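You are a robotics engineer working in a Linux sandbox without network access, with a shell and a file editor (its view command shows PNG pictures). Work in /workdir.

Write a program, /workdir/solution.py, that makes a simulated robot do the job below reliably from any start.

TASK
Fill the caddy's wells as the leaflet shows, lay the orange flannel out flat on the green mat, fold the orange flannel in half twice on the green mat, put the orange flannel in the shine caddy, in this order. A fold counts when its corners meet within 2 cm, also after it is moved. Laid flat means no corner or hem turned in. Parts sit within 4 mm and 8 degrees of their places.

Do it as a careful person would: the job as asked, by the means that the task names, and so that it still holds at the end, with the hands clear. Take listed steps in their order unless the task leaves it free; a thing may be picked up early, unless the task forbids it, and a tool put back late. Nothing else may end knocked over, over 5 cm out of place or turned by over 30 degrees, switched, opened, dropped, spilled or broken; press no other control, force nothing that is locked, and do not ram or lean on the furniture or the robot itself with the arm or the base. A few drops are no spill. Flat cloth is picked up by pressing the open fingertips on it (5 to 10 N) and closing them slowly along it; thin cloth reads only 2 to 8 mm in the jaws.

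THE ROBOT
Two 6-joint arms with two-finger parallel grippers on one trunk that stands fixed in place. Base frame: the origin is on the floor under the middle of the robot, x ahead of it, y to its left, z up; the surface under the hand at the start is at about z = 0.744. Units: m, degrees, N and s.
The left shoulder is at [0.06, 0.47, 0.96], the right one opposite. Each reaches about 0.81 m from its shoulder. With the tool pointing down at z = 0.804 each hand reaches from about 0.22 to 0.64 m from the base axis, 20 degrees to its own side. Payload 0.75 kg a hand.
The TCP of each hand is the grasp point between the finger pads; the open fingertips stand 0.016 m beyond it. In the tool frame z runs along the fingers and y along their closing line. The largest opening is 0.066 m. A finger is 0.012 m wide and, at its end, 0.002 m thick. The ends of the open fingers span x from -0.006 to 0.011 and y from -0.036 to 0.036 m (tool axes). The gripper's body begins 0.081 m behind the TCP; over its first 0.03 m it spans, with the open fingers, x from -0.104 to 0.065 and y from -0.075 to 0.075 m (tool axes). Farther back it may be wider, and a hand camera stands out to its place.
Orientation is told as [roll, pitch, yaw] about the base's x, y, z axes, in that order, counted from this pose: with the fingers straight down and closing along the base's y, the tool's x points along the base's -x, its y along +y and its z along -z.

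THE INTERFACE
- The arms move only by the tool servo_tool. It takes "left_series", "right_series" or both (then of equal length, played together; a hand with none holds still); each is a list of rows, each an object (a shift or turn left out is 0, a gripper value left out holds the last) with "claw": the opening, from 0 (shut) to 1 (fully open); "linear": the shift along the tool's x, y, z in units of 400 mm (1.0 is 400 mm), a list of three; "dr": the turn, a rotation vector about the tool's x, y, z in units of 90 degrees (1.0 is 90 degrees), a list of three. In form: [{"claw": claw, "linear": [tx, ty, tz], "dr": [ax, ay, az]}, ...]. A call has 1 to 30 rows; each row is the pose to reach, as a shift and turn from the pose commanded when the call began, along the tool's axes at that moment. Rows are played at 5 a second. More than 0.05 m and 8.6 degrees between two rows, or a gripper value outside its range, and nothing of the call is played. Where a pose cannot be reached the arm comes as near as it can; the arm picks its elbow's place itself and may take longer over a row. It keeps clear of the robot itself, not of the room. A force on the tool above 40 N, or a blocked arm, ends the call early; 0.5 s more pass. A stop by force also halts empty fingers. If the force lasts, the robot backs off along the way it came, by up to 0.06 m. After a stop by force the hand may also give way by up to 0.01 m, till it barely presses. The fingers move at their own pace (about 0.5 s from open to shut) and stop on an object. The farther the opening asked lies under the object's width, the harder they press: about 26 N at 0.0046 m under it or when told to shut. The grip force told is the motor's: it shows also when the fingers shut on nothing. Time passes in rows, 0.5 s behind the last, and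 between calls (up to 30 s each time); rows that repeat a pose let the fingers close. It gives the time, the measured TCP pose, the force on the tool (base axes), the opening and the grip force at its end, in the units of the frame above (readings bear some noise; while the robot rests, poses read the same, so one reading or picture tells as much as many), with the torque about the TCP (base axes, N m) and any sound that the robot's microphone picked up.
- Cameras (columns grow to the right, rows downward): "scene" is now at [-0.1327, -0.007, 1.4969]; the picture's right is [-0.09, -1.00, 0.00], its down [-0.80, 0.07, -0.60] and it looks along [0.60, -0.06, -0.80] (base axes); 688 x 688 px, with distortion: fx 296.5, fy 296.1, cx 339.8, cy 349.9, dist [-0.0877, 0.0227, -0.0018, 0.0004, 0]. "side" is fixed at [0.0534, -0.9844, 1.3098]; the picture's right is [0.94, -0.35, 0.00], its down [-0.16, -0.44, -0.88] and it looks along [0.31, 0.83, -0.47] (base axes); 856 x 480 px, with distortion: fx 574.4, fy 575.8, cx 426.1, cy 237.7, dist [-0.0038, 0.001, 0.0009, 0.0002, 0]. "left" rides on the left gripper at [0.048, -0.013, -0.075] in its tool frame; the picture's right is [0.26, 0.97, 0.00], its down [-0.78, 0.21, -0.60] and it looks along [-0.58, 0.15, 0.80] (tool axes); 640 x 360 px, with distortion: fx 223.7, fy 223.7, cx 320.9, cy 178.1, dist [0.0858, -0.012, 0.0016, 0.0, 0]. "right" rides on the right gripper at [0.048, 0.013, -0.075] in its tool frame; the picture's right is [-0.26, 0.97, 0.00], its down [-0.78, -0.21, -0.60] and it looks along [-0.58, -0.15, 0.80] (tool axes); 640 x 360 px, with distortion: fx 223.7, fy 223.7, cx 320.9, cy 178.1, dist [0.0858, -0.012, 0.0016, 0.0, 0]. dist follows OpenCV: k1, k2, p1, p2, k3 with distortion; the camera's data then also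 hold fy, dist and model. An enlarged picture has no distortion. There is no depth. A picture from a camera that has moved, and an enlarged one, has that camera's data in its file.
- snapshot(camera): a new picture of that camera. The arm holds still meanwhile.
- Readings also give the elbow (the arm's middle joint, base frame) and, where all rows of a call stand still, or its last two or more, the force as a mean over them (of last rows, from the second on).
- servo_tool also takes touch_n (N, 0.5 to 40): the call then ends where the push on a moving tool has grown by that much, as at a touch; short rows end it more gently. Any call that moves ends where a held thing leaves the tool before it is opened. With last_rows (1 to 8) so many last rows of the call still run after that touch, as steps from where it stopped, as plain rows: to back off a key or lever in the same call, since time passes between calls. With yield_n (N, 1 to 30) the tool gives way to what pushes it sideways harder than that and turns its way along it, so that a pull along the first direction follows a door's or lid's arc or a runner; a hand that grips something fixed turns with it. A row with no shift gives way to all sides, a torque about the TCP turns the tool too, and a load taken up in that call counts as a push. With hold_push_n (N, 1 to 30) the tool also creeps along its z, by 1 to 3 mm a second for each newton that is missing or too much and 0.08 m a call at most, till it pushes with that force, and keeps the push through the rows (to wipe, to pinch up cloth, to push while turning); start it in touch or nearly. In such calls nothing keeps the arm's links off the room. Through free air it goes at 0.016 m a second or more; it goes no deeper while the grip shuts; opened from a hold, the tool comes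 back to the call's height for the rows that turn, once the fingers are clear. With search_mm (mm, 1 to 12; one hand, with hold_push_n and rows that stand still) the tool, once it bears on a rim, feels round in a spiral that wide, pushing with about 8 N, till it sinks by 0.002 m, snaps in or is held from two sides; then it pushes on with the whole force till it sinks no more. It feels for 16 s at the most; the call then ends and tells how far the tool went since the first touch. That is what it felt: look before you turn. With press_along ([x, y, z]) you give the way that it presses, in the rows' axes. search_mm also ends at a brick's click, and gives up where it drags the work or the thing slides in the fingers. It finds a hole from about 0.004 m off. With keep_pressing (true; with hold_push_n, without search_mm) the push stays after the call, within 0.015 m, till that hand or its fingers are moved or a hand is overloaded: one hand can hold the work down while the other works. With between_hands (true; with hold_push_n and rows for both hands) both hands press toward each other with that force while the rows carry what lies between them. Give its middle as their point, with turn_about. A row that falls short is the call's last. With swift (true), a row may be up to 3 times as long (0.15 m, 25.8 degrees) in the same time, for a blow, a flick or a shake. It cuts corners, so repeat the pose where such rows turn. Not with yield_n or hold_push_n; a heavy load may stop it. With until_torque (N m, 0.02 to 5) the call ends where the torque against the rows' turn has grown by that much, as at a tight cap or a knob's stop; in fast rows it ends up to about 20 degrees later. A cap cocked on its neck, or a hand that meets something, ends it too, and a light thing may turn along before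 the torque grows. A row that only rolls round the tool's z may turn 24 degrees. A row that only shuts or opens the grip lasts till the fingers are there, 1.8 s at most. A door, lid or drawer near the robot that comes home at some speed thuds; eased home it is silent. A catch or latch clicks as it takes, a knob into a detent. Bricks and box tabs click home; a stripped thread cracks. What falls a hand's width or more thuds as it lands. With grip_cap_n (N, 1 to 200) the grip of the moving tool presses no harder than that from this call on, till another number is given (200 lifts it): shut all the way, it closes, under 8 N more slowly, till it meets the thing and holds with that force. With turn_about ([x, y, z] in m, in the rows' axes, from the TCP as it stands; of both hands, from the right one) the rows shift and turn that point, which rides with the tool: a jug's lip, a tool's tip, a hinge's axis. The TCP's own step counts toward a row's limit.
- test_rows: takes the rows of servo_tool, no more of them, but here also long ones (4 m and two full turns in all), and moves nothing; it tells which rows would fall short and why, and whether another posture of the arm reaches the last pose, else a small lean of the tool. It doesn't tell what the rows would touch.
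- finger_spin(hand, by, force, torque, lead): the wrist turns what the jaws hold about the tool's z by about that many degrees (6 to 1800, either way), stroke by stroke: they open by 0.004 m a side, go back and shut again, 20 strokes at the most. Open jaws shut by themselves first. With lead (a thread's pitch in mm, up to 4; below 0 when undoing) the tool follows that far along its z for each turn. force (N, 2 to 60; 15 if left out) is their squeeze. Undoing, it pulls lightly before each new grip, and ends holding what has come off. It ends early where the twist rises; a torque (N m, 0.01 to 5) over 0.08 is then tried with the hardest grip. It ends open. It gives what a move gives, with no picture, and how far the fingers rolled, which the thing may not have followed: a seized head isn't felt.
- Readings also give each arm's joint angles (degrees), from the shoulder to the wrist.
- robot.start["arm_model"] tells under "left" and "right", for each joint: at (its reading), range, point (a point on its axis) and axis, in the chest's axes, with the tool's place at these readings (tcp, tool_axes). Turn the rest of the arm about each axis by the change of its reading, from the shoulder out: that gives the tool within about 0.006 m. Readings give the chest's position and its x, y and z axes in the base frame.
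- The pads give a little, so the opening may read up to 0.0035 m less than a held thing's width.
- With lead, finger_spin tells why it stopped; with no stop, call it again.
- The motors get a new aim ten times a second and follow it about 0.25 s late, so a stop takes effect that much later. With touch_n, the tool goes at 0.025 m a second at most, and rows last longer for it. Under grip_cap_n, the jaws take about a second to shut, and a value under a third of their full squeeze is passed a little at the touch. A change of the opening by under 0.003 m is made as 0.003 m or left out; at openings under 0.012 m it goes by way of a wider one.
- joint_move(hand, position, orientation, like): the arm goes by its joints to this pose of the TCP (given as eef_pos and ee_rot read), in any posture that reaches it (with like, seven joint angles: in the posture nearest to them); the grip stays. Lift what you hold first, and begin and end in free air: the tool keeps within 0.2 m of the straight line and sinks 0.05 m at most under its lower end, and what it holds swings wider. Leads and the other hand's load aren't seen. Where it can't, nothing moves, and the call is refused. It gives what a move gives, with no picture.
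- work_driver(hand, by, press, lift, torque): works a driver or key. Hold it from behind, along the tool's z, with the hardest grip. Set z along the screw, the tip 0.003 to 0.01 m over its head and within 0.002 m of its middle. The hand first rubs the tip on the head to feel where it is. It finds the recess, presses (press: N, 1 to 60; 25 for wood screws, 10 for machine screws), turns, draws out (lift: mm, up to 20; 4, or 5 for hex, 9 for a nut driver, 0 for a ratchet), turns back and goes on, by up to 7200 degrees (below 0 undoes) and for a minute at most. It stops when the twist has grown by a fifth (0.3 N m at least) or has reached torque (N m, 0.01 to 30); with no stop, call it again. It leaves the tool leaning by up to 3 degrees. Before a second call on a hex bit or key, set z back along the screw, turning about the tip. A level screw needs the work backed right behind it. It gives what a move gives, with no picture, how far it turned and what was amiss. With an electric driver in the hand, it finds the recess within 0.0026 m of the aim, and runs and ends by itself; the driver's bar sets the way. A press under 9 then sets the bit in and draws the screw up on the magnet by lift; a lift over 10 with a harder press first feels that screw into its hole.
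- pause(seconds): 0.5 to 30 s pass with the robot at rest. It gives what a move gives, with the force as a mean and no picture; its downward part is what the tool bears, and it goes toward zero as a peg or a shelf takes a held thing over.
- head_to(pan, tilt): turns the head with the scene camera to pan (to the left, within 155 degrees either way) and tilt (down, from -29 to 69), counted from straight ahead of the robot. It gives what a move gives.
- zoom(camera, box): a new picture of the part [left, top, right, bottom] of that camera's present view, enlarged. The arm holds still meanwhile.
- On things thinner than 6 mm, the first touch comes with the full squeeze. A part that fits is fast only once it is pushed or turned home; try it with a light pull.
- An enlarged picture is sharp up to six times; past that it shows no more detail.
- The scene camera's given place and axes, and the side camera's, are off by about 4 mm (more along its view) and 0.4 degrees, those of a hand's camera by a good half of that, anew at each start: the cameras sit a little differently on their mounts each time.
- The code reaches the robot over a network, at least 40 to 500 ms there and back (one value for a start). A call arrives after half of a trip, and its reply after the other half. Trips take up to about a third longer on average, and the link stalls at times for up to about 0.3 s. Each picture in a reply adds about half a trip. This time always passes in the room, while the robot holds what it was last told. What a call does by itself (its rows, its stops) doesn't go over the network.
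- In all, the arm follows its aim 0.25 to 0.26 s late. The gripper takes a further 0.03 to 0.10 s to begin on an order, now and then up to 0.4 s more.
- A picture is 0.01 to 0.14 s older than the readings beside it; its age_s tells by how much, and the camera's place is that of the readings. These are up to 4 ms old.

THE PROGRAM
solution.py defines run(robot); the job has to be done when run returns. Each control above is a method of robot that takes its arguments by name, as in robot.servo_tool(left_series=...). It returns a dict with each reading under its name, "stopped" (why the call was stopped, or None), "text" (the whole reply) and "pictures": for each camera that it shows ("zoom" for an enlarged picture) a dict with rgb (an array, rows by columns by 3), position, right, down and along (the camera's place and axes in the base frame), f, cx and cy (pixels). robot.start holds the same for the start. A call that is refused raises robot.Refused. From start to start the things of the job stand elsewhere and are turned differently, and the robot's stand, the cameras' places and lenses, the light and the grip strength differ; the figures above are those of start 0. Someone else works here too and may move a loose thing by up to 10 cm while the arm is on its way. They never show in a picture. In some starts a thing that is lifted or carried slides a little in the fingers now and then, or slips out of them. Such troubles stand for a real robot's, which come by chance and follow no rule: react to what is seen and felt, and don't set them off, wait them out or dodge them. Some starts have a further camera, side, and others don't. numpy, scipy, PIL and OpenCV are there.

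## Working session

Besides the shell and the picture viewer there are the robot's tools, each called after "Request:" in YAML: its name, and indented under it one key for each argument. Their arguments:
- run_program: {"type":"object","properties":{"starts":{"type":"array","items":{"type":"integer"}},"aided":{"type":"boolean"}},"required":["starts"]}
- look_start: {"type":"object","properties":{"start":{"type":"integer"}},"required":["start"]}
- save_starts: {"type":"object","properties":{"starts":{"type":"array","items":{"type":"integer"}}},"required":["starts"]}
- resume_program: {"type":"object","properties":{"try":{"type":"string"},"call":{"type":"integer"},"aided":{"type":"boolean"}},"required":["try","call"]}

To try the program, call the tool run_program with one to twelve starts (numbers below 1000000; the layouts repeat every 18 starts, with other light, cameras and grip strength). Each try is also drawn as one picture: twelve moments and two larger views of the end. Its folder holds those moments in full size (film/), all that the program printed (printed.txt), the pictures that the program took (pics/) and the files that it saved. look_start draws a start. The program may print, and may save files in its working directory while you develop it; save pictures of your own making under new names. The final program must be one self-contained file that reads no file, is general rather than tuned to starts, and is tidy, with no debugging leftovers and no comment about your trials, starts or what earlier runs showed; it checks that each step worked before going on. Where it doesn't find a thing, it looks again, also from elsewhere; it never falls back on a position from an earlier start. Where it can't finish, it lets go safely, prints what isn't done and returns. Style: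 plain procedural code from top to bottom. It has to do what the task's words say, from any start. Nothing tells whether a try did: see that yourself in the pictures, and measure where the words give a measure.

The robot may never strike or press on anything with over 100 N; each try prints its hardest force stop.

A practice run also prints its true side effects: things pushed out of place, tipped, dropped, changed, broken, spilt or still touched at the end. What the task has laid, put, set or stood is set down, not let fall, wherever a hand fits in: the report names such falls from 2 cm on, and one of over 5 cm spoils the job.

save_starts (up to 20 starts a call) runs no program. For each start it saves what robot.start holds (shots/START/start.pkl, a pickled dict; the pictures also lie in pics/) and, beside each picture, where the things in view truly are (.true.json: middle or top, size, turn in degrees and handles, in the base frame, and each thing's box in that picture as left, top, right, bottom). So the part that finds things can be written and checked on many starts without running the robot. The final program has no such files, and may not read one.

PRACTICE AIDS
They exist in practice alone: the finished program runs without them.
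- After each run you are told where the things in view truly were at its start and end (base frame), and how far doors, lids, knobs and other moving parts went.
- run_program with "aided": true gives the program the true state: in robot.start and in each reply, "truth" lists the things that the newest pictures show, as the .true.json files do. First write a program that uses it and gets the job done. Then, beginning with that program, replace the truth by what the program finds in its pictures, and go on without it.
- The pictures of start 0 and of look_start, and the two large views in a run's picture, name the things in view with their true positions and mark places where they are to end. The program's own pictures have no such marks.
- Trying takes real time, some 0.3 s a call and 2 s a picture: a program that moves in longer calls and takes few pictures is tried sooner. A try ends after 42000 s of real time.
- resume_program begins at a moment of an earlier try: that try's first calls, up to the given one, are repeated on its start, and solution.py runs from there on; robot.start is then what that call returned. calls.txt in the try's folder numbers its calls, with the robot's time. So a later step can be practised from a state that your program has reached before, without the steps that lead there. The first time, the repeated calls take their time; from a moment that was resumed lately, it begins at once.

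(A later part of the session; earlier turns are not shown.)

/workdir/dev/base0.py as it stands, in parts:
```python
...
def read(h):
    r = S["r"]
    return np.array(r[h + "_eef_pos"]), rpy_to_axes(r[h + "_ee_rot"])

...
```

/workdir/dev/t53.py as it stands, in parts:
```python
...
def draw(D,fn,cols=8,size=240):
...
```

```bash
cd /workdir && cat dev/70_*.py dev/80_*.py dev/dbg.py dev/e40.py dev/t57.py dev/t53.py dev/t52.py dev/build.sh
```

```text
# ---------------------------------------------------------------- putting the flannel in the caddy

TRAY_MIDDLE = np.array([0.04, 0.0, 0.0])  # in the caddy's frame
TRAY_HALF = np.array([0.0975, 0.115])
STOW_WAY = heading(-math.pi / 4)  # from the middle of the tray toward the flannel's corners, in the caddy's frame
STRADDLE = 0.026  # how far inside its open corner the folded flannel is gripped


def covered(point):
    """The share of the mat round a point that the flannel covers, as the scene camera sees it."""
    view = scene_zoom(corners_of(np.r_[point[:2], 0.0], (0.06, 0.06), CLOTH_Z))
    VIEWS[-1][1]["tag"] = "look near"
    return np.mean(tints_at(view, level_grid(point - 0.012, point + 0.012, CELL, CLOTH_Z))[0] > 0.6)


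def flannel_in_tray():
    """The points that the folded flannel covers in the caddy's frame, or None if it doesn't lie within the tray."""
    view = find_caddy([])
    VIEWS[-1][1]["tag"] = "look tray"
    grid = level_grid(TRAY_MIDDLE[:2] - TRAY_HALF - 0.01, TRAY_MIDDLE[:2] + TRAY_HALF + 0.03, CELL, TRAY_Z + 0.01)
    red, _, blue = np.moveaxis(sample(log_colours(view), project(view, from_frame(state["caddy"], grid))), -1, 0)
    glow = 1.5 * red - 0.5 * blue
    glow -= np.percentile(glow, 92)
    found = patches(opened(glow > -0.33, 5), 0.15 * FLANNEL ** 2 / CELL ** 2)
    points = grid[filled(found[0])] if found else None
    if points is not None:
        log("TRAY area %.2f" % (len(points) * CELL ** 2 / FLANNEL ** 2), np.abs(points - TRAY_MIDDLE)[:, :2].max(0), cv2.minAreaRect(points[:, :2].astype(np.float32))[1])
    if points is None or max(cv2.minAreaRect(points[:, :2].astype(np.float32))[1]) > 0.19:
        return None
    return points if np.all(np.abs(points - TRAY_MIDDLE)[:, :2] < TRAY_HALF + 0.015) else None


def take_packet(flannel, facing, push):
    """The right hand takes all four corners between its fingers. False, with the hand clear, if a layer stays behind."""
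    corner, inward = open_corner(flannel)
    pose = pressing("right", corner + STRADDLE * inward, facing)
    if pose is None:
        return False
    approach({"right": pose})
    if pinch({"right": pose}, {"right": np.zeros(3)}, FULL_OPENING, push, ["right"]):
        go({"right": pose}, 0.042 * UP + 0.022 * inward, step=0.012)
        share = covered(corner + 0.01 * inward)
        log("THICK", thickness("right"), share); cloth("up")
        if share < 0.1:
            return True
        go({"right": pose}, 0.01 * UP, step=0.012)
    let_go(["right"])
    pat("right", corner + 0.02 * inward, facing)
    return False


def stow(flannel, push):
    """Trails the folded flannel into the tray by its corners. False if the right hand did not get them."""
    corner, inward = open_corner(flannel)
    backward = math.pi * (folding_hand() == "right")
    if not take_packet(flannel, bearing(inward) + backward, push):
        return False
    facing = state["caddy"][2] + bearing(-STOW_WAY) + backward

    def over_tray(reach, height):
        return carrying("right", from_frame(state["caddy"], TRAY_MIDDLE + reach * STOW_WAY + (TRAY_Z + height) * UP), facing)

    above = carrying("right", at_height(corner + 0.11 * inward, MAT_Z + 0.15), facing_of("right"))
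    follow({"right": [above, shifted(above, 0.09 * UP), over_tray(-0.1, 0.24)]}, step=0.025)
    peek(["right"], "hang")
    follow({"right": [over_tray(*stage) for stage in ((-0.1, 0.19), (-0.05, 0.15), (0.01, 0.1), (0.05, 0.05), (0.067, 0.02), (0.07, 0.01))]}, step=0.015)
    peek(["right"], "laid")
    set_jaws({"right": 0.045}, 5)
    go(goals(["right"]), 0.12 * UP, step=0.015)
    return True


def put_away(flannel):
    """Puts the twice folded flannel in the tray and presses its corners down. False if it has come undone."""
    for push in (11.0, 14.0, 17.0):
        find_caddy([])
        stowed = stow(flannel, push)
        park(HANDS)
        if stowed:
            points = flannel_in_tray()
            cloth("stowed"); log("PAIRS", pairs(cloth_now())); mark("stowed")
            if points is not None:
                corner = points[np.argsort(points @ STOW_WAY)[-60:]].mean(0)
                pat("right", from_frame(state["caddy"], corner - 0.015 * STOW_WAY), state["caddy"][2] + bearing(STOW_WAY))
                park(HANDS)
            return points is not None and flannel_in_tray() is not None
        flannel = seen("look missed")[0]
        if not is_quartered(flannel):
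            break
    return False


# ---------------------------------------------------------------- the job

def carry_out(step, flannel, as_before, as_wanted):
    """Repeats a step while the flannel still lies as before. Gives its map once it lies as wanted, else None."""
    for _ in range(4):
        step(flannel)
        release()
        flannel = seen("look " + step.__name__)[0]
        if as_wanted(flannel):
            return flannel
        if not as_before(flannel):
            break
    return None


def fold_and_put_away(undone):
    """Lays the flannel flat, folds it twice and puts it in the caddy. Where a step spoils it, all begins again."""
    for _ in range(STYLE["tries"]):
        undone[:] = STEPS[1:]
        flannel = lay_flat()
        undone[:] = STEPS[2:]
        flannel = carry_out(first_fold, flannel, is_flat, is_doubled)
        flannel = flannel and carry_out(second_fold, flannel, is_doubled, is_quartered)
        if flannel:
            undone[:] = STEPS[3:]
            if put_away(flannel):
                undone.clear()
                return
    raise Trouble("the folds did not hold")


STEPS = ("fill the caddy's wells", "lay the flannel flat on the mat", "fold it twice", "put it in the caddy")


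import pickle, time, copy, base64, zlib
CALLS = []
VIEWS = []
MARKS = {}
BASE = [0]
_command = command
def command(name, **arguments):
    try:
        reply = _command(name, **arguments)
    except state["robot"].Refused as e:
        log("REFUSED", name, str(e)[:200]); raise
    if reply.get("truth"):
        state.setdefault("truth", {}).update({t["name"]: t for t in reply["truth"]})
    CALLS.append((name, arguments, {k: v for k, v in reply.items() if k not in ("pictures",)}))
    if reply.get("stopped"): log("STOPPED", name, str(reply["stopped"])[:150])
    for m in re.findall(r"\w+ hand out of reach.*", reply.get("text", "")): log("SHORT", m[:5], m[55:160])
    return reply
def _keep(f):
    def g(*a, **k):
        v = f(*a, **k); VIEWS.append((len(CALLS), dict({k: x for k, x in v.items() if k != "rgb"}, truth=dict(state.get("truth", {}))))); return v
    return g
hand_view, scene_zoom, scene_view = _keep(hand_view), _keep(scene_zoom), _keep(scene_view)
def log(*a):
    with np.printoptions(precision=4, suppress=True, linewidth=250), open("log.txt", "a") as f:
        print(BASE[0] + len(CALLS), "t%.0f" % state["readings"]["clock"], *a, file=f)
def thing(name):
    return state.get("truth", {}).get(name) or [t for t in state["robot"].start["truth"] if t["name"] == name][0]
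def show(hand, tag=""):
    p, R = hand_pose(hand); g, G = state["goal"][hand]; r = state["readings"]
    log(tag, hand, p, "miss", np.round((p - g) * 1000, 1), np.round(np.degrees(turn_between(G, R)), 1), "F", r[hand + "_wrist_force"], "w", r[hand + "_grip_width"], r[hand + "_finger_force"])
def _plain():
    s = {k: v for k, v in state.items() if k not in ("robot", "lens", "readings")}
    s["lens"] = dict({k: v for k, v in state["lens"].items() if k not in ("rgb", "colours")}, shape=state["lens"]["rgb"].shape)
    s["readings"] = {k: v for k, v in state["readings"].items() if k not in ("pictures", "text", "truth")}
    return copy.deepcopy(s)
def mark(name):
    MARKS[name] = (BASE[0] + len(CALLS), _plain()); log("MARK", name); dump()
def restore(robot):
    n, s = pickle.loads(zlib.decompress(base64.b64decode(SAVED)))
    BASE[0] = n; state["push"] = {h: 0.0 for h in HANDS}; state["astray"] = set(); state.update(s); state["robot"] = robot
    state["lens"]["rgb"] = np.zeros(state["lens"]["shape"], np.uint8)
    log("RESTORED", robot.start.get("clock"))
def dump():
    pickle.dump((CALLS, VIEWS, _plain()), open("log.pkl", "wb")); pickle.dump(MARKS, open("marks.pkl", "wb"))
def guarded(f):
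    def run(robot):
        try:
            f(robot)
        except Exception:
            import traceback
            log(traceback.format_exc()); print(traceback.format_exc()[-400:])
        dump()
    return run
def prepare(robot):
    begin(robot)
    key = tuple(round(float(v), 2) for v in (state["lens"]["f"], state["lens"]["cx"]))
    known = [v for k, v in pickle.loads(zlib.decompress(base64.b64decode(CACHE))).items() if k[-2:] == key]
    park(HANDS)
    if known:
        state.update(known[0])
        for hand in HANDS: state["goal"][hand] = hand_pose(hand)
        log("cached calibration")
    else:
        survey()
        for hand in HANDS:
            calibrate(hand); park([hand])
        mark("calibrated")
def cloth(tag=""):
    t = thing("orange flannel"); c = np.array(t["own_corners"])
    log("CLOTH", tag, t["lies_open"], t["own_corners"], "top", t["top_z"], "sides", np.linalg.norm(c - np.roll(c, 1, 0), axis=1))
    return c + np.r_[state["mat"][:2] - thing("green mat")["top"][:2], 0]
def cloth_now():
    return np.array(thing("orange flannel")["own_corners"])
def look(tag, centre=None, r=0.22):
    m = state["mat"] if centre is None else centre
    scene_zoom(corners_of([m[0], m[1], 0], (r, r), MAT_Z if centre is None else centre[2]))
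    return cloth(tag)
STYLE = {"roll": 3, "out": 0.028, "open": 0.04, "walk": (0.32, 0.87), "push": 11, "over": 0.02, "off": 0.0, "hem": 0.046, "jaws": 0.044, "far": 0.028, "near": 0.018, "pitch2": 38, "inset": 0.01, "pre": 1.5, "lower": 0.005, "way": 15, "stow": 0.03, "pitch": 10, "drag": 0.05, "tilt": 30, "gather": 0.015, "ungather": 0.025, "rounds": 9, "tries": 1}
PEEK = set()
def pairs(c): return np.round(1000 * np.sort([np.linalg.norm(a - b) for i, a in enumerate(c) for b in c[:i]]))
def seen(tag):
    f = look_at_flannel(); VIEWS[-1][1]["tag"] = tag
    c = cloth("%s A %.3f S %s G %s N %.0f F %.0f" % (tag, f["area"] / FLANNEL ** 2, np.round(f["sides"] * 1000), np.round(f["gaps"] * 1000), 1000 * flaw(f, NEAR), 1000 * flaw(f, FAR)))
    mark(tag + "." * sum(k.rstrip(".") == tag for k in MARKS))
    if "fold" in tag or "carried" in tag or "missed" in tag: log("PAIRS", pairs(c))
    return f, c
def peek(hands, tag):
    for hand in hands:
        if tag in ("push", "shut", "up", "laid", "opened", "swept"):
            r = state["readings"]; g = state["goal"][hand]
            log("  ", tag, hand, tips_of(hand), "miss", np.round((hand_pose(hand)[0] - g[0]) * 1000, 1), "lean %.0f" % math.degrees(math.acos(min(-g[1][2, 2], 1))), "Fz", r[hand + "_wrist_force"][2], "w", r[hand + "_grip_width"], r[hand + "_finger_force"])
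        if tag in PEEK and tag not in ("hang", "laid"): hand_view(hand, (140, 30, 500, 270)); VIEWS[-1][1]["tag"] = "s " + tag + " " + hand
    if tag in ("down", "opened") and "both" in PEEK:
        state["lens"] = state["lens"]; scene_zoom(corners_of([0.38, 0, 0], (0.01, 0.01), MAT_Z)); cloth(tag)
    if tag in PEEK and tag in ("hang", "laid"):
        m = np.mean([tips_of(h) for h in hands], 0); m[2] = (m[2] + MAT_Z) / 2
        scene_zoom(corners_of([m[0], m[1], 0], (0.2, 0.2), m[2])); VIEWS[-1][1]["tag"] = "look " + tag; cloth(tag)

@guarded
def run(robot):
    prepare(robot)
    fill_wells()
    mark("filled")
    PEEK.update(["hang"])
    undone = []
    fold_and_put_away(undone)
    log("PAIRS", pairs(cloth("end")))
__name__,_n='x',__name__
exec(open('dev/t53.py').read())
def show_hems(f,im,px):
    H=find_hems(f); shown=[]
    for h in H:
        m=h['points'][len(h['points'])//2]
        if all(np.linalg.norm(s['points']-m,axis=1).min()>.003 for s in shown) and len(shown)<2: shown.append(h)
    for h,c in list(zip(shown,((0,255,0),(90,90,255))))[::-1]:
        cv2.polylines(im,[np.array([px(p) for p in h['points']])],False,c,2,cv2.LINE_AA)
    for k,h in enumerate(shown): cv2.putText(im,'%.2f s%.1f b%.2f r%.2f'%(h['score'],h['stripes'],h['beside'],h['rim']),(2,im.shape[0]-33+14*k),0,.4,((0,255,0),(130,130,255))[k],1,cv2.LINE_AA)
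D=pickle.load(open('/tmp/states.pkl','rb'))
if sys.argv[1]=='a': draw([d for d in D if d[2]=='round0' and d[0]=='072']+[d for d in D if d[0]=='072' and d[1] in(5,7,14) and d[2]!='round0'][:31],show_hems,7,274)
else: draw([d for d in D if d[0]=='072' and d[1] in(11,12,3,9,16) and d[2]!='round0'][:42],show_hems,7,274)
exec(open('dev/load.py').read())
def headings(angles):
    return np.stack([np.cos(angles), np.sin(angles), np.zeros_like(angles)], -1)

def stripe_contrast(flannel, starts, ways, reaches):
    """How clearly a stripe runs along each of the rays from starts."""
    points = (starts[..., None, None, :] + reaches[:, None, None] * ways[..., None, None, :]
              + np.array([-0.007, 0.0, 0.007])[:, None] * np.cross(UP, ways)[..., None, None, :])
    redness = np.where(mapped(flannel, "mask", points) > 0.99, mapped(flannel, "stripes", points), np.nan)
    return np.nan_to_num(np.clip(redness[..., 1] - np.fmax(redness[..., 0], redness[..., 2]), -0.03, 0.08)).mean(-1) / 0.08

def crossings(flannel):
    outline = flannel["outline"]
    tangents = gaussian_filter1d(outline, 8, axis=0, order=1, mode="wrap")
    course = np.arctan2(tangents[:, 1], tangents[:, 0])
    slants = np.radians(np.arange(-60, 61, 7.5))
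    contrast = stripe_contrast(flannel, outline[:, None], headings(course[:, None] + math.pi / 2 + slants), np.arange(0.003, 0.03, 0.002))
    best = contrast.max(1)
    found = np.flatnonzero((best > 0.4) & (best == maximum_filter1d(best, 25, mode="wrap")))
    return course, [(i, slants[contrast[i].argmax()], best[i]) for i in found]

def draw(D,fn,cols=8,size=240):
    ims=[]
    for run,n,tag,mat,caddy,f in D:
        state.update(mat=mat,caddy=caddy)
        im=np.ascontiguousarray(f['rgb'][::-1,::-1]); H,W=im.shape[:2]; g0=f['grid'][0,0]
        pad=max(H,W,300); big=np.zeros((pad,pad,3),np.uint8); big[:H,:W]=im; k=size/pad; big=cv2.resize(big,(size,size),interpolation=cv2.INTER_AREA)
        px=lambda p:(int((W-1-(p[1]-g0[1])/CELL)*k),int((H-1-(p[0]-g0[0])/CELL)*k))
        for c in f['true']: cv2.circle(big,px(c),2,(0,255,255),-1)
        txt=fn(f,big,px)
        cv2.putText(big,'%s %d %s %s'%(run[1:],n,tag.replace('round','r'),txt or ''),(2,size-5),0,.4,(255,255,0),1,cv2.LINE_AA); ims.append(big)
    while len(ims)%cols: ims.append(ims[0]*0)
    saveim('pics/m.png',np.vstack([np.hstack(ims[i:i+cols]) for i in range(0,len(ims),cols)]))
def show_cross(f,im,px):
    course,cs=crossings(f)
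    for i,s,b in cs:
        p=f['outline'][i]; cv2.line(im,px(p),px(p-0.025*b*heading(course[i]+math.pi/2+s)),(0,255,0) if abs(s)<.45 else (80,80,255),2,cv2.LINE_AA)
if __name__=='__main__':
    D=pickle.load(open('/tmp/states.pkl','rb'))
    draw([d for d in D if d[2]=='round0' and d[0]=='072']+[d for d in D if d[0]=='072' and d[1] in(5,7,14) and d[2]!='round0'][:31],show_cross,7,274)
exec(open('dev/load.py').read())
def flannel_of(v,st):
    state.update({k:st[k] for k in ('mat','caddy','bench')})
    rough=map_flannel(v,BENCH_LOW,BENCH_HIGH,0.003)
    p=rough['grid'][rough['mask']]
    return describe(map_flannel(v,p.min(0)-.025,p.max(0)+.025))
if __name__=='__main__':
    D=[]
    for run in sorted(glob.glob('runs/07[12]_*')):
        calls,views,st=load_run(run)
        for v in views:
            if v.get('tag','').startswith(('look round','look drag')):
                try: f=flannel_of(v,st)
                except Exception as e: print(run,v['tag'],e); continue
                f['rgb']=sample(v['rgb'],project(v,f['grid'])); t=v['truth']
                f['true']=np.array(t['orange flannel']['own_corners'])+np.r_[st['mat'][:2]-t['green mat']['top'][:2],0]
                f['true']=on_level(v,project(v,f['true']),CLOTH_Z)
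                for k in ('warmth','stripes','grid'): f[k]=f[k].astype(np.float32)
                D.append((run[5:8],num(run),v['tag'][5:],st['mat'],st['caddy'],f))
    pickle.dump(D,open('/tmp/states.pkl','wb')); print(len(D))
#!/bin/bash
# build.sh exp.py -> dev build with logging; build.sh -> final
cd /workdir
if [ -n "$1" ]; then cat dev/[1-8][0-9]_*.py dev/dbg.py "$@" > solution.py; else cat dev/[1-9][0-9]_*.py > solution.py; fi
python3 -m py_compile solution.py && wc -l solution.py; date
```

```bash
cd /workdir && cat dev/10_core.py
```

```text
"""Fills the shine caddy, lays the flannel flat, folds it twice and puts it in the caddy."""
import itertools
import math
import re

import cv2
import numpy as np
from scipy.ndimage import gaussian_filter1d, maximum_filter1d
from scipy.optimize import least_squares
from scipy.spatial.transform import Rotation

# ---------------------------------------------------------------- the robot

HANDS = ("left", "right")
SIDE = {"left": 1.0, "right": -1.0}
SHOULDER = {hand: np.array([0.06, 0.47 * SIDE[hand], 0.96]) for hand in HANDS}
UPPER_ARM, FOREARM, WRIST_TO_TCP = 0.3058, 0.300, 0.1997
TIP = 0.016  # the fingertips beyond the TCP
FULL_OPENING = 0.066
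JOINT_LOW = np.radians([-170, -85, 14, -150, 12, -165])
JOINT_HIGH = np.radians([170, 79.5, 160, 150, 120, 165])
JOINT_FRICTION = np.array([0.0031, 0.0139, 0.0120, 0.0032, 0.0041, 0.0071])  # rad of command lost to friction
JOINT_SOFTNESS = np.array([0.0, 0.029, 0.030, 0.045, 0.045, 0.056])  # rad of sag per unit of gravity load
JOINT_STIFFNESS = np.array([50.0, 300.0, 250.0, 12.0, 42.0, 12.0])  # N m for each rad
FINGERTIP = np.array([0.003, 0.0, TIP])  # midway between the ends of the fingers, in tool axes
PLATFORM_X, PLATFORM_Z = 0.18, 0.83  # front edge and top of the robot's stand
UP = np.array([0.0, 0.0, 1.0])
FINGERS_DOWN = np.diag([-1.0, 1.0, -1.0])

# What the program knows: the robot, its last readings, its calibration and the places of things.
state = {}


class Trouble(Exception):
    """A step could not be done."""


# ---------------------------------------------------------------- geometry

def unit(v):
    return v / max(np.linalg.norm(v), 1e-12)


def turn(vector):
    return Rotation.from_rotvec(vector).as_matrix()


def turn_between(start, end):
    """The rotation vector, in base axes, that takes one set of axes to another."""
    return Rotation.from_matrix(end @ start.T).as_rotvec()


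def at_height(point, z):
    return np.array([point[0], point[1], z])


def heading(angle):
    return np.array([math.cos(angle), math.sin(angle), 0.0])


def bearing(vector):
    return math.atan2(vector[1], vector[0])


def wrapped(angle, period=2 * math.pi):
    return (angle + period / 2) % period - period / 2


def from_frame(frame, points):
    """Base coordinates of points given in a level frame (x, y, yaw)."""
    return np.asarray(points, float) @ turn(UP * frame[2]).T + [frame[0], frame[1], 0.0]


def to_frame(frame, points):
    return (np.asarray(points, float) - [frame[0], frame[1], 0.0]) @ turn(UP * frame[2])


# ---------------------------------------------------------------- kinematics

def joints_of(hand, position, axes):
    """The six joint angles that give a TCP pose, with the elbow up."""
    reach = position - WRIST_TO_TCP * axes[:, 2] - SHOULDER[hand]
    out, length = unit(at_height(reach, 0.0)), np.linalg.norm(reach)
    across = np.array([-out[1], out[0], 0.0])
    cosine = (UPPER_ARM ** 2 + length ** 2 - FOREARM ** 2) / (2 * UPPER_ARM * length)
    rise = math.atan2(reach[2], reach @ out) + math.acos(min(cosine, 1.0))
    forearm = unit(reach - UPPER_ARM * (math.cos(rise) * out + math.sin(rise) * UP))
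    hinge = unit(np.cross(forearm, axes[:, 2]))
    return np.array([
        bearing(out), math.pi / 2 - rise, rise - math.atan2(forearm[2], forearm @ out),
        math.atan2(np.cross(across, hinge) @ forearm, across @ hinge),
        math.acos(np.clip(forearm @ axes[:, 2], -1, 1)),
        math.atan2(np.cross(hinge, axes[:, 1]) @ axes[:, 2], hinge @ axes[:, 1])])


def arm_shape(hand, q):
    """Elbow, wrist, wrist hinge axis and tool axes for six joint angles."""
    out = heading(q[0])
    across = np.array([-out[1], out[0], 0.0])
    elbow = SHOULDER[hand] + UPPER_ARM * (math.sin(q[1]) * out + math.cos(q[1]) * UP)
    forearm = math.sin(q[1] + q[2]) * out + math.cos(q[1] + q[2]) * UP
    hinge = math.cos(q[3]) * across + math.sin(q[3]) * np.cross(forearm, across)
    z = math.cos(q[4]) * forearm + math.sin(q[4]) * np.cross(hinge, forearm)
    y = math.cos(q[5]) * hinge + math.sin(q[5]) * np.cross(z, hinge)
    return elbow, elbow + FOREARM * forearm, hinge, np.array([np.cross(y, z), y, z]).T


def pose_of(hand, q):
    _, wrist, _, axes = arm_shape(hand, q)
    return wrist + WRIST_TO_TCP * axes[:, 2], axes


def gravity_load(hand, q):
    """The pull of the arm's weight on each joint, as a lever length."""
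    elbow, wrist, hinge, axes = arm_shape(hand, q)
    tcp = wrist + WRIST_TO_TCP * axes[:, 2]
    out, shoulder = heading(q[0]), SHOULDER[hand]
    hand_moment = np.cross(tcp - wrist - 0.04 * axes[:, 0], -UP)
    return np.array([0.0, (elbow + tcp - 2 * shoulder) @ out, (0.7 * wrist + 0.3 * tcp - elbow) @ out,
                     hand_moment @ unit(wrist - elbow), hand_moment @ hinge, hand_moment @ axes[:, 2]])


def joint_error(hand, q, errors):
    """How far the joints truly stand beyond their readings."""
    load = gravity_load(hand, q)
    return errors[:6] + errors[6:12] * load + errors[12:18] * np.tanh(load / 0.01)


def true_pose(hand, q, errors):
    position, axes = pose_of(hand, q + joint_error(hand, q, errors))
    return position + errors[18:21] + axes @ errors[21:24], axes


def readings_for(hand, position, axes):
    """The joint readings at which the tool truly has this pose."""
    errors = state["errors"][hand]
    q = joints_of(hand, position - errors[18:21] - axes @ errors[21:24], axes)
    return q - joint_error(hand, q - errors[:6], errors)


def within_reach(hand, position, axes):
    q = readings_for(hand, position, axes)
    return bool(np.all(q > JOINT_LOW) and np.all(q < JOINT_HIGH))


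def tool_axes(facing, lean=np.zeros(3)):
    """Fingers down with the camera looking along a bearing, then the tips swung toward lean (rad)."""
    return turn(np.cross(lean, UP)) @ turn(UP * facing) @ FINGERS_DOWN


def attitude(axes):
    """The facing and the lean of these tool axes."""
    lean = math.acos(min(-axes[2, 2], 1.0)) * unit(at_height(axes[:, 2], 0.0))
    return bearing(turn(np.cross(UP, lean)) @ -axes[:, 0]), lean


def outward(hand, position):
    return unit(at_height(position - SHOULDER[hand], 0.0))


# ---------------------------------------------------------------- moving

def command(name, **arguments):
    reply = getattr(state["robot"], name)(**arguments)
    if "left_eef_pos" in reply:
        state["readings"] = reply
    return reply


def read_pose(hand):
    readings = state["readings"]
    axes = Rotation.from_euler("xyz", readings[hand + "_ee_rot"], degrees=True).as_matrix() @ FINGERS_DOWN
    return np.array(readings[hand + "_eef_pos"]), axes


def read_joints(hand):
    return joints_of(hand, *read_pose(hand))


def hand_pose(hand):
    """Where the tool truly is."""
    return true_pose(hand, read_joints(hand), state["errors"][hand])


def opening(hand):
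    return state["readings"][hand + "_grip_width"]


def give(hand, q):
    """How far each joint gives way for each newton that pushes the fingertips up."""
    heights = [(position + axes @ FINGERTIP)[2] for position, axes in (pose_of(hand, q + step) for step in 1e-5 * np.eye(7, 6))]
    return (np.array(heights[:6]) - heights[6]) / 1e-5 / JOINT_STIFFNESS


def motor_aim(hand, q, going):
    """The pose to command so that the soft joints, going this way, come to rest at readings q."""
    aim = q - JOINT_SOFTNESS * gravity_load(hand, q) + JOINT_FRICTION * going + state["trim"][hand]
    return pose_of(hand, aim - state["push"][hand] * give(hand, q) if state["push"][hand] else aim)


def play(aims, claws=None, **options):
    """Plays lists of commanded poses, for one hand or both, in one call."""
    series = {}
    for hand, poses in aims.items():
        origin, frame = state["aim"][hand]
        rows = [{"linear": (frame.T @ (position - origin) / 0.4).tolist(),
                 "dr": (frame.T @ turn_between(frame, axes) / (math.pi / 2)).tolist()} for position, axes in poses]
        for row, claw in zip(rows, (claws or {}).get(hand, [])):
            row["claw"] = float(np.clip(claw, 0.0, 1.0))
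        series[hand + "_series"] = rows
    reply = command("servo_tool", **series, **options)
    short = re.search(r"hand out of reach.*?row (\d+)", reply["text"])
    for hand, poses in aims.items():
        state["aim"][hand] = poses[int(short[1]) - 1 if short else -1]
        if reply["stopped"]:
            take_stock(hand)
        elif short:
            state["goal"][hand] = hand_pose(hand)
            state["astray"].add(hand)
    return dict(reply, stopped=reply["stopped"] or short)


def take_stock(hand):
    """Takes the pose that the readings tell as the goal, after a call that ended at a place of its own."""
    state["goal"][hand] = hand_pose(hand)
    state["going"][hand], state["push"][hand] = np.zeros(6), 0.0
    state["aim"][hand] = motor_aim(hand, read_joints(hand), 0.0)
    state["astray"].add(hand)


def blend(hand, start, end, share, swing):
    """A pose between two others: on the straight line, or swinging round the shoulder.

    The wrist rolls the way that its range allows, which is not always the shorter one."""
    first, last = start[0] - SHOULDER[hand], end[0] - SHOULDER[hand]
    angle = wrapped(bearing(last) - bearing(first))
    (facing, lean), (end_facing, end_lean) = attitude(start[1]), attitude(end[1])
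    roll = wrapped(end_facing - bearing(last)) - wrapped(facing - bearing(first))
    swung, whole = turn(UP * angle * share * swing), turn(-UP * angle * swing)
    return (SHOULDER[hand] + swung @ (first + share * (whole @ last - first)),
            tool_axes(facing + share * (angle + roll), swung @ (lean + share * (whole @ end_lean - lean))))


def follow(paths, step=0.03, swing=False, jaws=None, widths=None, **options):
    """Takes the hands together through lists of true poses, at most step metres a row.

    With jaws, their opening changes evenly to that width on the way; widths gives an opening for each row."""
    aims = {hand: [] for hand in paths}
    for leg in range(len(next(iter(paths.values())))):
        ends = {hand: (state["goal"][hand], path[leg]) for hand, path in paths.items()}
        count = 1
        for hand, (start, end) in ends.items():
            middle = blend(hand, start, end, 0.5, swing)
            for a, b in ((start, middle), (middle, end)):
                count = max(count, math.ceil(2 * np.linalg.norm(b[0] - a[0]) / step - 1e-6),
                            math.ceil(2 * np.linalg.norm(turn_between(a[1], b[1])) / 0.11))
        for hand, (start, end) in ends.items():
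            last = readings_for(hand, *start)
            for row in range(1, count + 1):
                q = readings_for(hand, *blend(hand, start, end, row / count, swing))
                state["going"][hand] = np.clip(state["going"][hand] + (q - last) / 0.002, -1, 1)
                aims[hand].append(motor_aim(hand, q, state["going"][hand]))
                last = q
            state["goal"][hand] = end
    aims = short_rows(aims)
    rows = len(next(iter(aims.values())))
    claws = {} if jaws is None else {hand: claw_ramp(hand, jaws, rows) for hand in aims}
    if widths is not None:
        claws = {hand: np.r_[widths, [widths[-1]] * rows][:rows] / FULL_OPENING for hand in aims}
    for first in range(0, rows, 30):
        reply = play({hand: poses[first:first + 30] for hand, poses in aims.items()},
                     {hand: ramp[first:first + 30] for hand, ramp in claws.items()}, **options)
        if reply["stopped"]:
            break
    return reply


def claw_ramp(hand, width, rows):
    return np.linspace(opening(hand), width, rows + 1)[1:] / FULL_OPENING


def short_rows(aims):
    """Splits the rows that would be too long to be played."""
    split = {hand: [] for hand in aims}
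    for row in range(len(next(iter(aims.values())))):
        ends = {hand: (poses[row - 1] if row else state["aim"][hand], poses[row]) for hand, poses in aims.items()}
        count = math.ceil(max(max(np.linalg.norm(b[0] - a[0]) / 0.049, np.linalg.norm(turn_between(a[1], b[1])) / 0.147,
                                  1.0) for a, b in ends.values()))
        for hand, (start, end) in ends.items():
            split[hand] += [blend(hand, start, end, (k + 1) / count, False) for k in range(count)]
    return split


def move(hand, position, axes=None, **options):
    return follow({hand: [(position, state["goal"][hand][1] if axes is None else axes)]}, **options)


def settle(hands, tolerance=0.001, tries=4):
    """Nudges the joints until the hands rest at their goals."""
    for _ in range(tries):
        aims = {}
        for hand in hands:
            if np.linalg.norm(hand_pose(hand)[0] - state["goal"][hand][0]) > tolerance:
                wanted = readings_for(hand, *state["goal"][hand])
                miss = wanted - read_joints(hand)
                miss[np.abs(miss) < 0.0006] = 0.0
                reverse = miss * state["going"][hand] < 0
                state["trim"][hand] = np.clip(state["trim"][hand] + np.where(reverse, 0.5, 1.0) * miss, -0.04, 0.04)
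                state["going"][hand] = np.where(miss != 0, np.sign(miss) * np.where(reverse, 0.7, 1.0),
                                                state["going"][hand])
                aims[hand] = [motor_aim(hand, wanted, state["going"][hand])]
        if not aims:
            break
        play(short_rows(aims))


def set_jaws(widths, rows=1, **options):
    """Opens or closes the jaws of some hands to the given widths, over so many rows."""
    claws = {hand: claw_ramp(hand, width, rows) for hand, width in widths.items()}
    return play({hand: [state["aim"][hand]] * rows for hand in widths}, claws, **options)


def reset_aim(hand):
    """Commands the present goal outright, so that the commanded pose is known again. Only in free air."""
    state["trim"][hand] = np.zeros(6)
    position, axes = motor_aim(hand, readings_for(hand, *state["goal"][hand]), state["going"][hand])
    angles = Rotation.from_matrix(axes @ FINGERS_DOWN).as_euler("xyz", degrees=True)
    try:
        command("joint_move", hand=hand, position=position.tolist(), orientation=angles.tolist(),
                like=state["readings"][hand + "_joint angles"])
        state["aim"][hand] = (position, axes)
        state["astray"].discard(hand)
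    except state["robot"].Refused:
        take_stock(hand)


def park(hands):
    """Lifts the hands and swings them aside, out of the scene camera's view of the bench."""
    paths = {}
    for hand in hands:
        position, axes = state["goal"][hand]
        state["trim"][hand] = np.zeros(6)
        out = outward(hand, position)
        span = min((position - SHOULDER[hand]) @ out, 0.4)
        facing = math.radians(35) * SIDE[hand]
        rest = at_height(SHOULDER[hand] + 0.27 * heading(facing), 1.06)
        if np.linalg.norm(position - rest) > 0.08:
            paths[hand] = [(at_height(SHOULDER[hand] + span * out, 1.0), tool_axes(bearing(out))),
                           (rest, tool_axes(facing))]
    if paths:
        follow(paths, step=0.04, swing=True)
    for hand in sorted(state["astray"] & set(hands)):
        reset_aim(hand)


# ---------------------------------------------------------------- cameras

def camera_axes(view):
    return np.array([view["right"], view["down"], view["along"]]).T


def placed(view, position, axes):
    return dict(view, position=position, right=axes[:, 0], down=axes[:, 1], along=axes[:, 2])


def project(view, points):
    local = (np.asarray(points, float) - view["position"]) @ camera_axes(view)
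    depth = np.maximum(local[..., 2], 1e-3)
    x, y = np.clip(local[..., 0] / depth, -2, 2), np.clip(local[..., 1] / depth, -2, 2)
    k1, k2, p1, p2, k3 = view.get("dist", np.zeros(5))
    r2 = x * x + y * y
    scale = 1 + r2 * (k1 + r2 * (k2 + r2 * k3))
    u = x * scale + 2 * p1 * x * y + p2 * (r2 + 2 * x * x)
    v = y * scale + p1 * (r2 + 2 * y * y) + 2 * p2 * x * y
    return np.stack([view["f"] * u + view["cx"], view.get("fy", view["f"]) * v + view["cy"]], -1)


def sight_lines(view, pixels):
    matrix = np.array([[view["f"], 0, view["cx"]], [0, view.get("fy", view["f"]), view["cy"]], [0, 0, 1]])
    flat = cv2.undistortPoints(np.array(pixels, float).reshape(-1, 1, 2), matrix,
                               np.array(view.get("dist", np.zeros(5)), float))[:, 0]
    return np.c_[flat, np.ones(len(flat))] @ camera_axes(view).T


def on_level(view, pixels, z):
    """Where the lines of sight through pixels meet a level plane."""
    lines = sight_lines(view, pixels)
    return view["position"] + lines * ((z - view["position"][2]) / lines[:, 2])[:, None]


def sample(image, pixels):
    """Values of a picture at pixels; zero outside it."""
    shape = pixels.shape[:-1]
    flat = pixels.reshape(-1, 2).astype(np.float32)
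    grid = np.resize(flat, (-(-max(len(flat), 1) // 1024), 1024, 2))
    values = cv2.remap(image, grid, None, cv2.INTER_LINEAR)
    return values.reshape((-1,) + image.shape[2:])[:len(flat)].reshape(shape + image.shape[2:])


def level_grid(low, high, cell, z):
    xs, ys = np.meshgrid(np.arange(low[0], high[0], cell), np.arange(low[1], high[1], cell), indexing="ij")
    return np.stack([xs, ys, np.full_like(xs, z)], -1)


def corrected_scene(view, errors):
    return placed(view, view["position"] + errors[:3], turn(errors[3:6]) @ camera_axes(view))


def scene_view():
    view = command("snapshot", camera="scene")["pictures"]["scene"]
    state["lens"] = view
    return corrected_scene(view, state["scene errors"])


def scene_zoom(points):
    """An enlarged picture from the scene camera that holds these points."""
    pixels = project(corrected_scene(state["lens"], state["scene errors"]), points)
    size = np.array(state["lens"]["rgb"].shape[1::-1], float)
    half = min(max(np.ptp(pixels, axis=0).max() / 2, size[0] / 12), size.min() / 2)
    middle = np.clip((pixels.min(0) + pixels.max(0)) / 2, half, size - half)
    view = command("zoom", camera="scene", box=np.r_[middle - half, middle + half].tolist())["pictures"]["zoom"]
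    return corrected_scene(view, state["scene errors"])


def corrected_hand(view, errors):
    position, axes = true_pose(view["hand"], view["joints"], errors)
    mount, mount_axes = state["mount"][view["hand"]]
    mount, mount_axes = mount + errors[24:27], turn(errors[27:30]) @ mount_axes
    return dict(placed(view, position + axes @ mount, axes @ mount_axes), mount=(mount, mount_axes),
                tool=(position, axes))


def in_tool_frame(view):
    return placed(view, *view["mount"])


def hand_view(hand, box=None):
    """A picture from a hand's camera, or an enlarged part of it."""
    if box is None:
        view = command("snapshot", camera=hand)["pictures"][hand]
    else:
        view = command("zoom", camera=hand, box=[float(v) for v in box])["pictures"]["zoom"]
    mount, mount_axes = state["mount"][hand]
    axes = Rotation.from_matrix(camera_axes(view) @ mount_axes.T).as_matrix()
    view = dict(view, hand=hand, opening=opening(hand), joints=joints_of(hand, view["position"] - axes @ mount, axes))
    return corrected_hand(view, state["errors"][hand])


def begin(robot):
    state.update(robot=robot, readings=robot.start, lens=robot.start["pictures"]["scene"], goal={}, going={}, aim={},
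                 mount={}, errors={hand: np.zeros(30) for hand in HANDS}, trim={hand: np.zeros(6) for hand in HANDS})
    state["scene errors"], state["push"], state["astray"] = np.zeros(6), {hand: 0.0 for hand in HANDS}, set()
    for hand in HANDS:
        view, (position, axes) = robot.start["pictures"][hand], read_pose(hand)
        state["mount"][hand] = (axes.T @ (view["position"] - position),
                                Rotation.from_matrix(axes.T @ camera_axes(view)).as_matrix())
        take_stock(hand)
        reset_aim(hand)
```

```bash
cd /workdir && python3 - <<'E'
import re
s=open('dev/t53.py').read()
a=s.index('def stripe_contrast'); b=s.index('def draw(')
s=s[:a]+s[b:]
a=s.index('def show_cross')
s=s[:a]
open('dev/t53.py','w').write(s)
E
cat dev/load.py | head -40; time python3 dev/t57.py a
```

```text
import glob, pickle, json, os, sys
for _f in sorted(glob.glob('/workdir/dev/[1-8][0-9]_*.py')): exec(compile(open(_f).read(), _f, 'exec'))
from PIL import Image
np.set_printoptions(precision=4, suppress=True, linewidth=220)
def saveim(p, a): Image.fromarray(np.clip(a, 0, 255).astype(np.uint8)).save(p)
def load_run(run):
    """calls, views (with rgb, 'call', 'file'), state"""
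    calls, views, st = pickle.load(open(run + '/log.pkl', 'rb'))
    fs = [f for f in sorted(glob.glob(run + '/pics/*.png'), key=lambda f: int(os.path.basename(f).split('_')[0])) if not os.path.basename(f).startswith('000')]
    out = []; fs = fs[len(fs) - len(views):]
    for (k, v), f in zip(views, fs):
        v = dict(v); v['rgb'] = np.array(Image.open(f).convert('RGB')); v['call'] = k; v['file'] = f; v.pop('colours', None); out.append(v)
    assert len(fs) == len(views), (len(fs), len(views))
    return calls, out, st
def truth_of(start):
    return {t['name']: t for t in json.load(open(f'/workdir/shots/{start % 18}/pics/000_scene.true.json'))['things']}
def num(run): return int(run.rstrip('/').split('start')[-1])
def tool_view(v):
    return placed(v, v['mount'][0], v['mount'][1])
def replay_aims(calls):
    """commanded pose per hand after each call (valid while no stops)"""
    aim={}; out=[]
    for name,args,rep in calls:
        if name=='joint_move':
            aim[args['hand']]=(np.array(args['position']),Rotation.from_euler('xyz',args['orientation'],degrees=True).as_matrix()@FINGERS_DOWN)
        if name=='servo_tool':
            for h in HANDS:
                if h+'_series' in args and h in aim:
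                    r=args[h+'_series'][-1]; p,R=aim[h]
                    aim[h]=(p+R@np.array(r.get('linear',[0,0,0]))*.4, R@turn(np.array(r.get('dr',[0,0,0]))*math.pi/2))
                    if rep['stopped'] or 'hold_push_n' in args: aim.pop(h)
        out.append(dict(aim))
    return out
def rep_pose(rep,h):
    return np.array(rep[h+'_eef_pos']),Rotation.from_euler('xyz',rep[h+'_ee_rot'],degrees=True).as_matrix()@FINGERS_DOWN
def jac(h,q):
    p,R=pose_of(h,q); J=np.zeros((6,6))
    for i in range(6):
        p2,R2=pose_of(h,q+np.eye(6)[i]*1e-5); J[:3,i]=(p2-p)/1e-5; J[3:,i]=turn_between(R,R2)/1e-5
    return J
real	0m4.505s
user	0m4.409s
sys	0m0.472s
```

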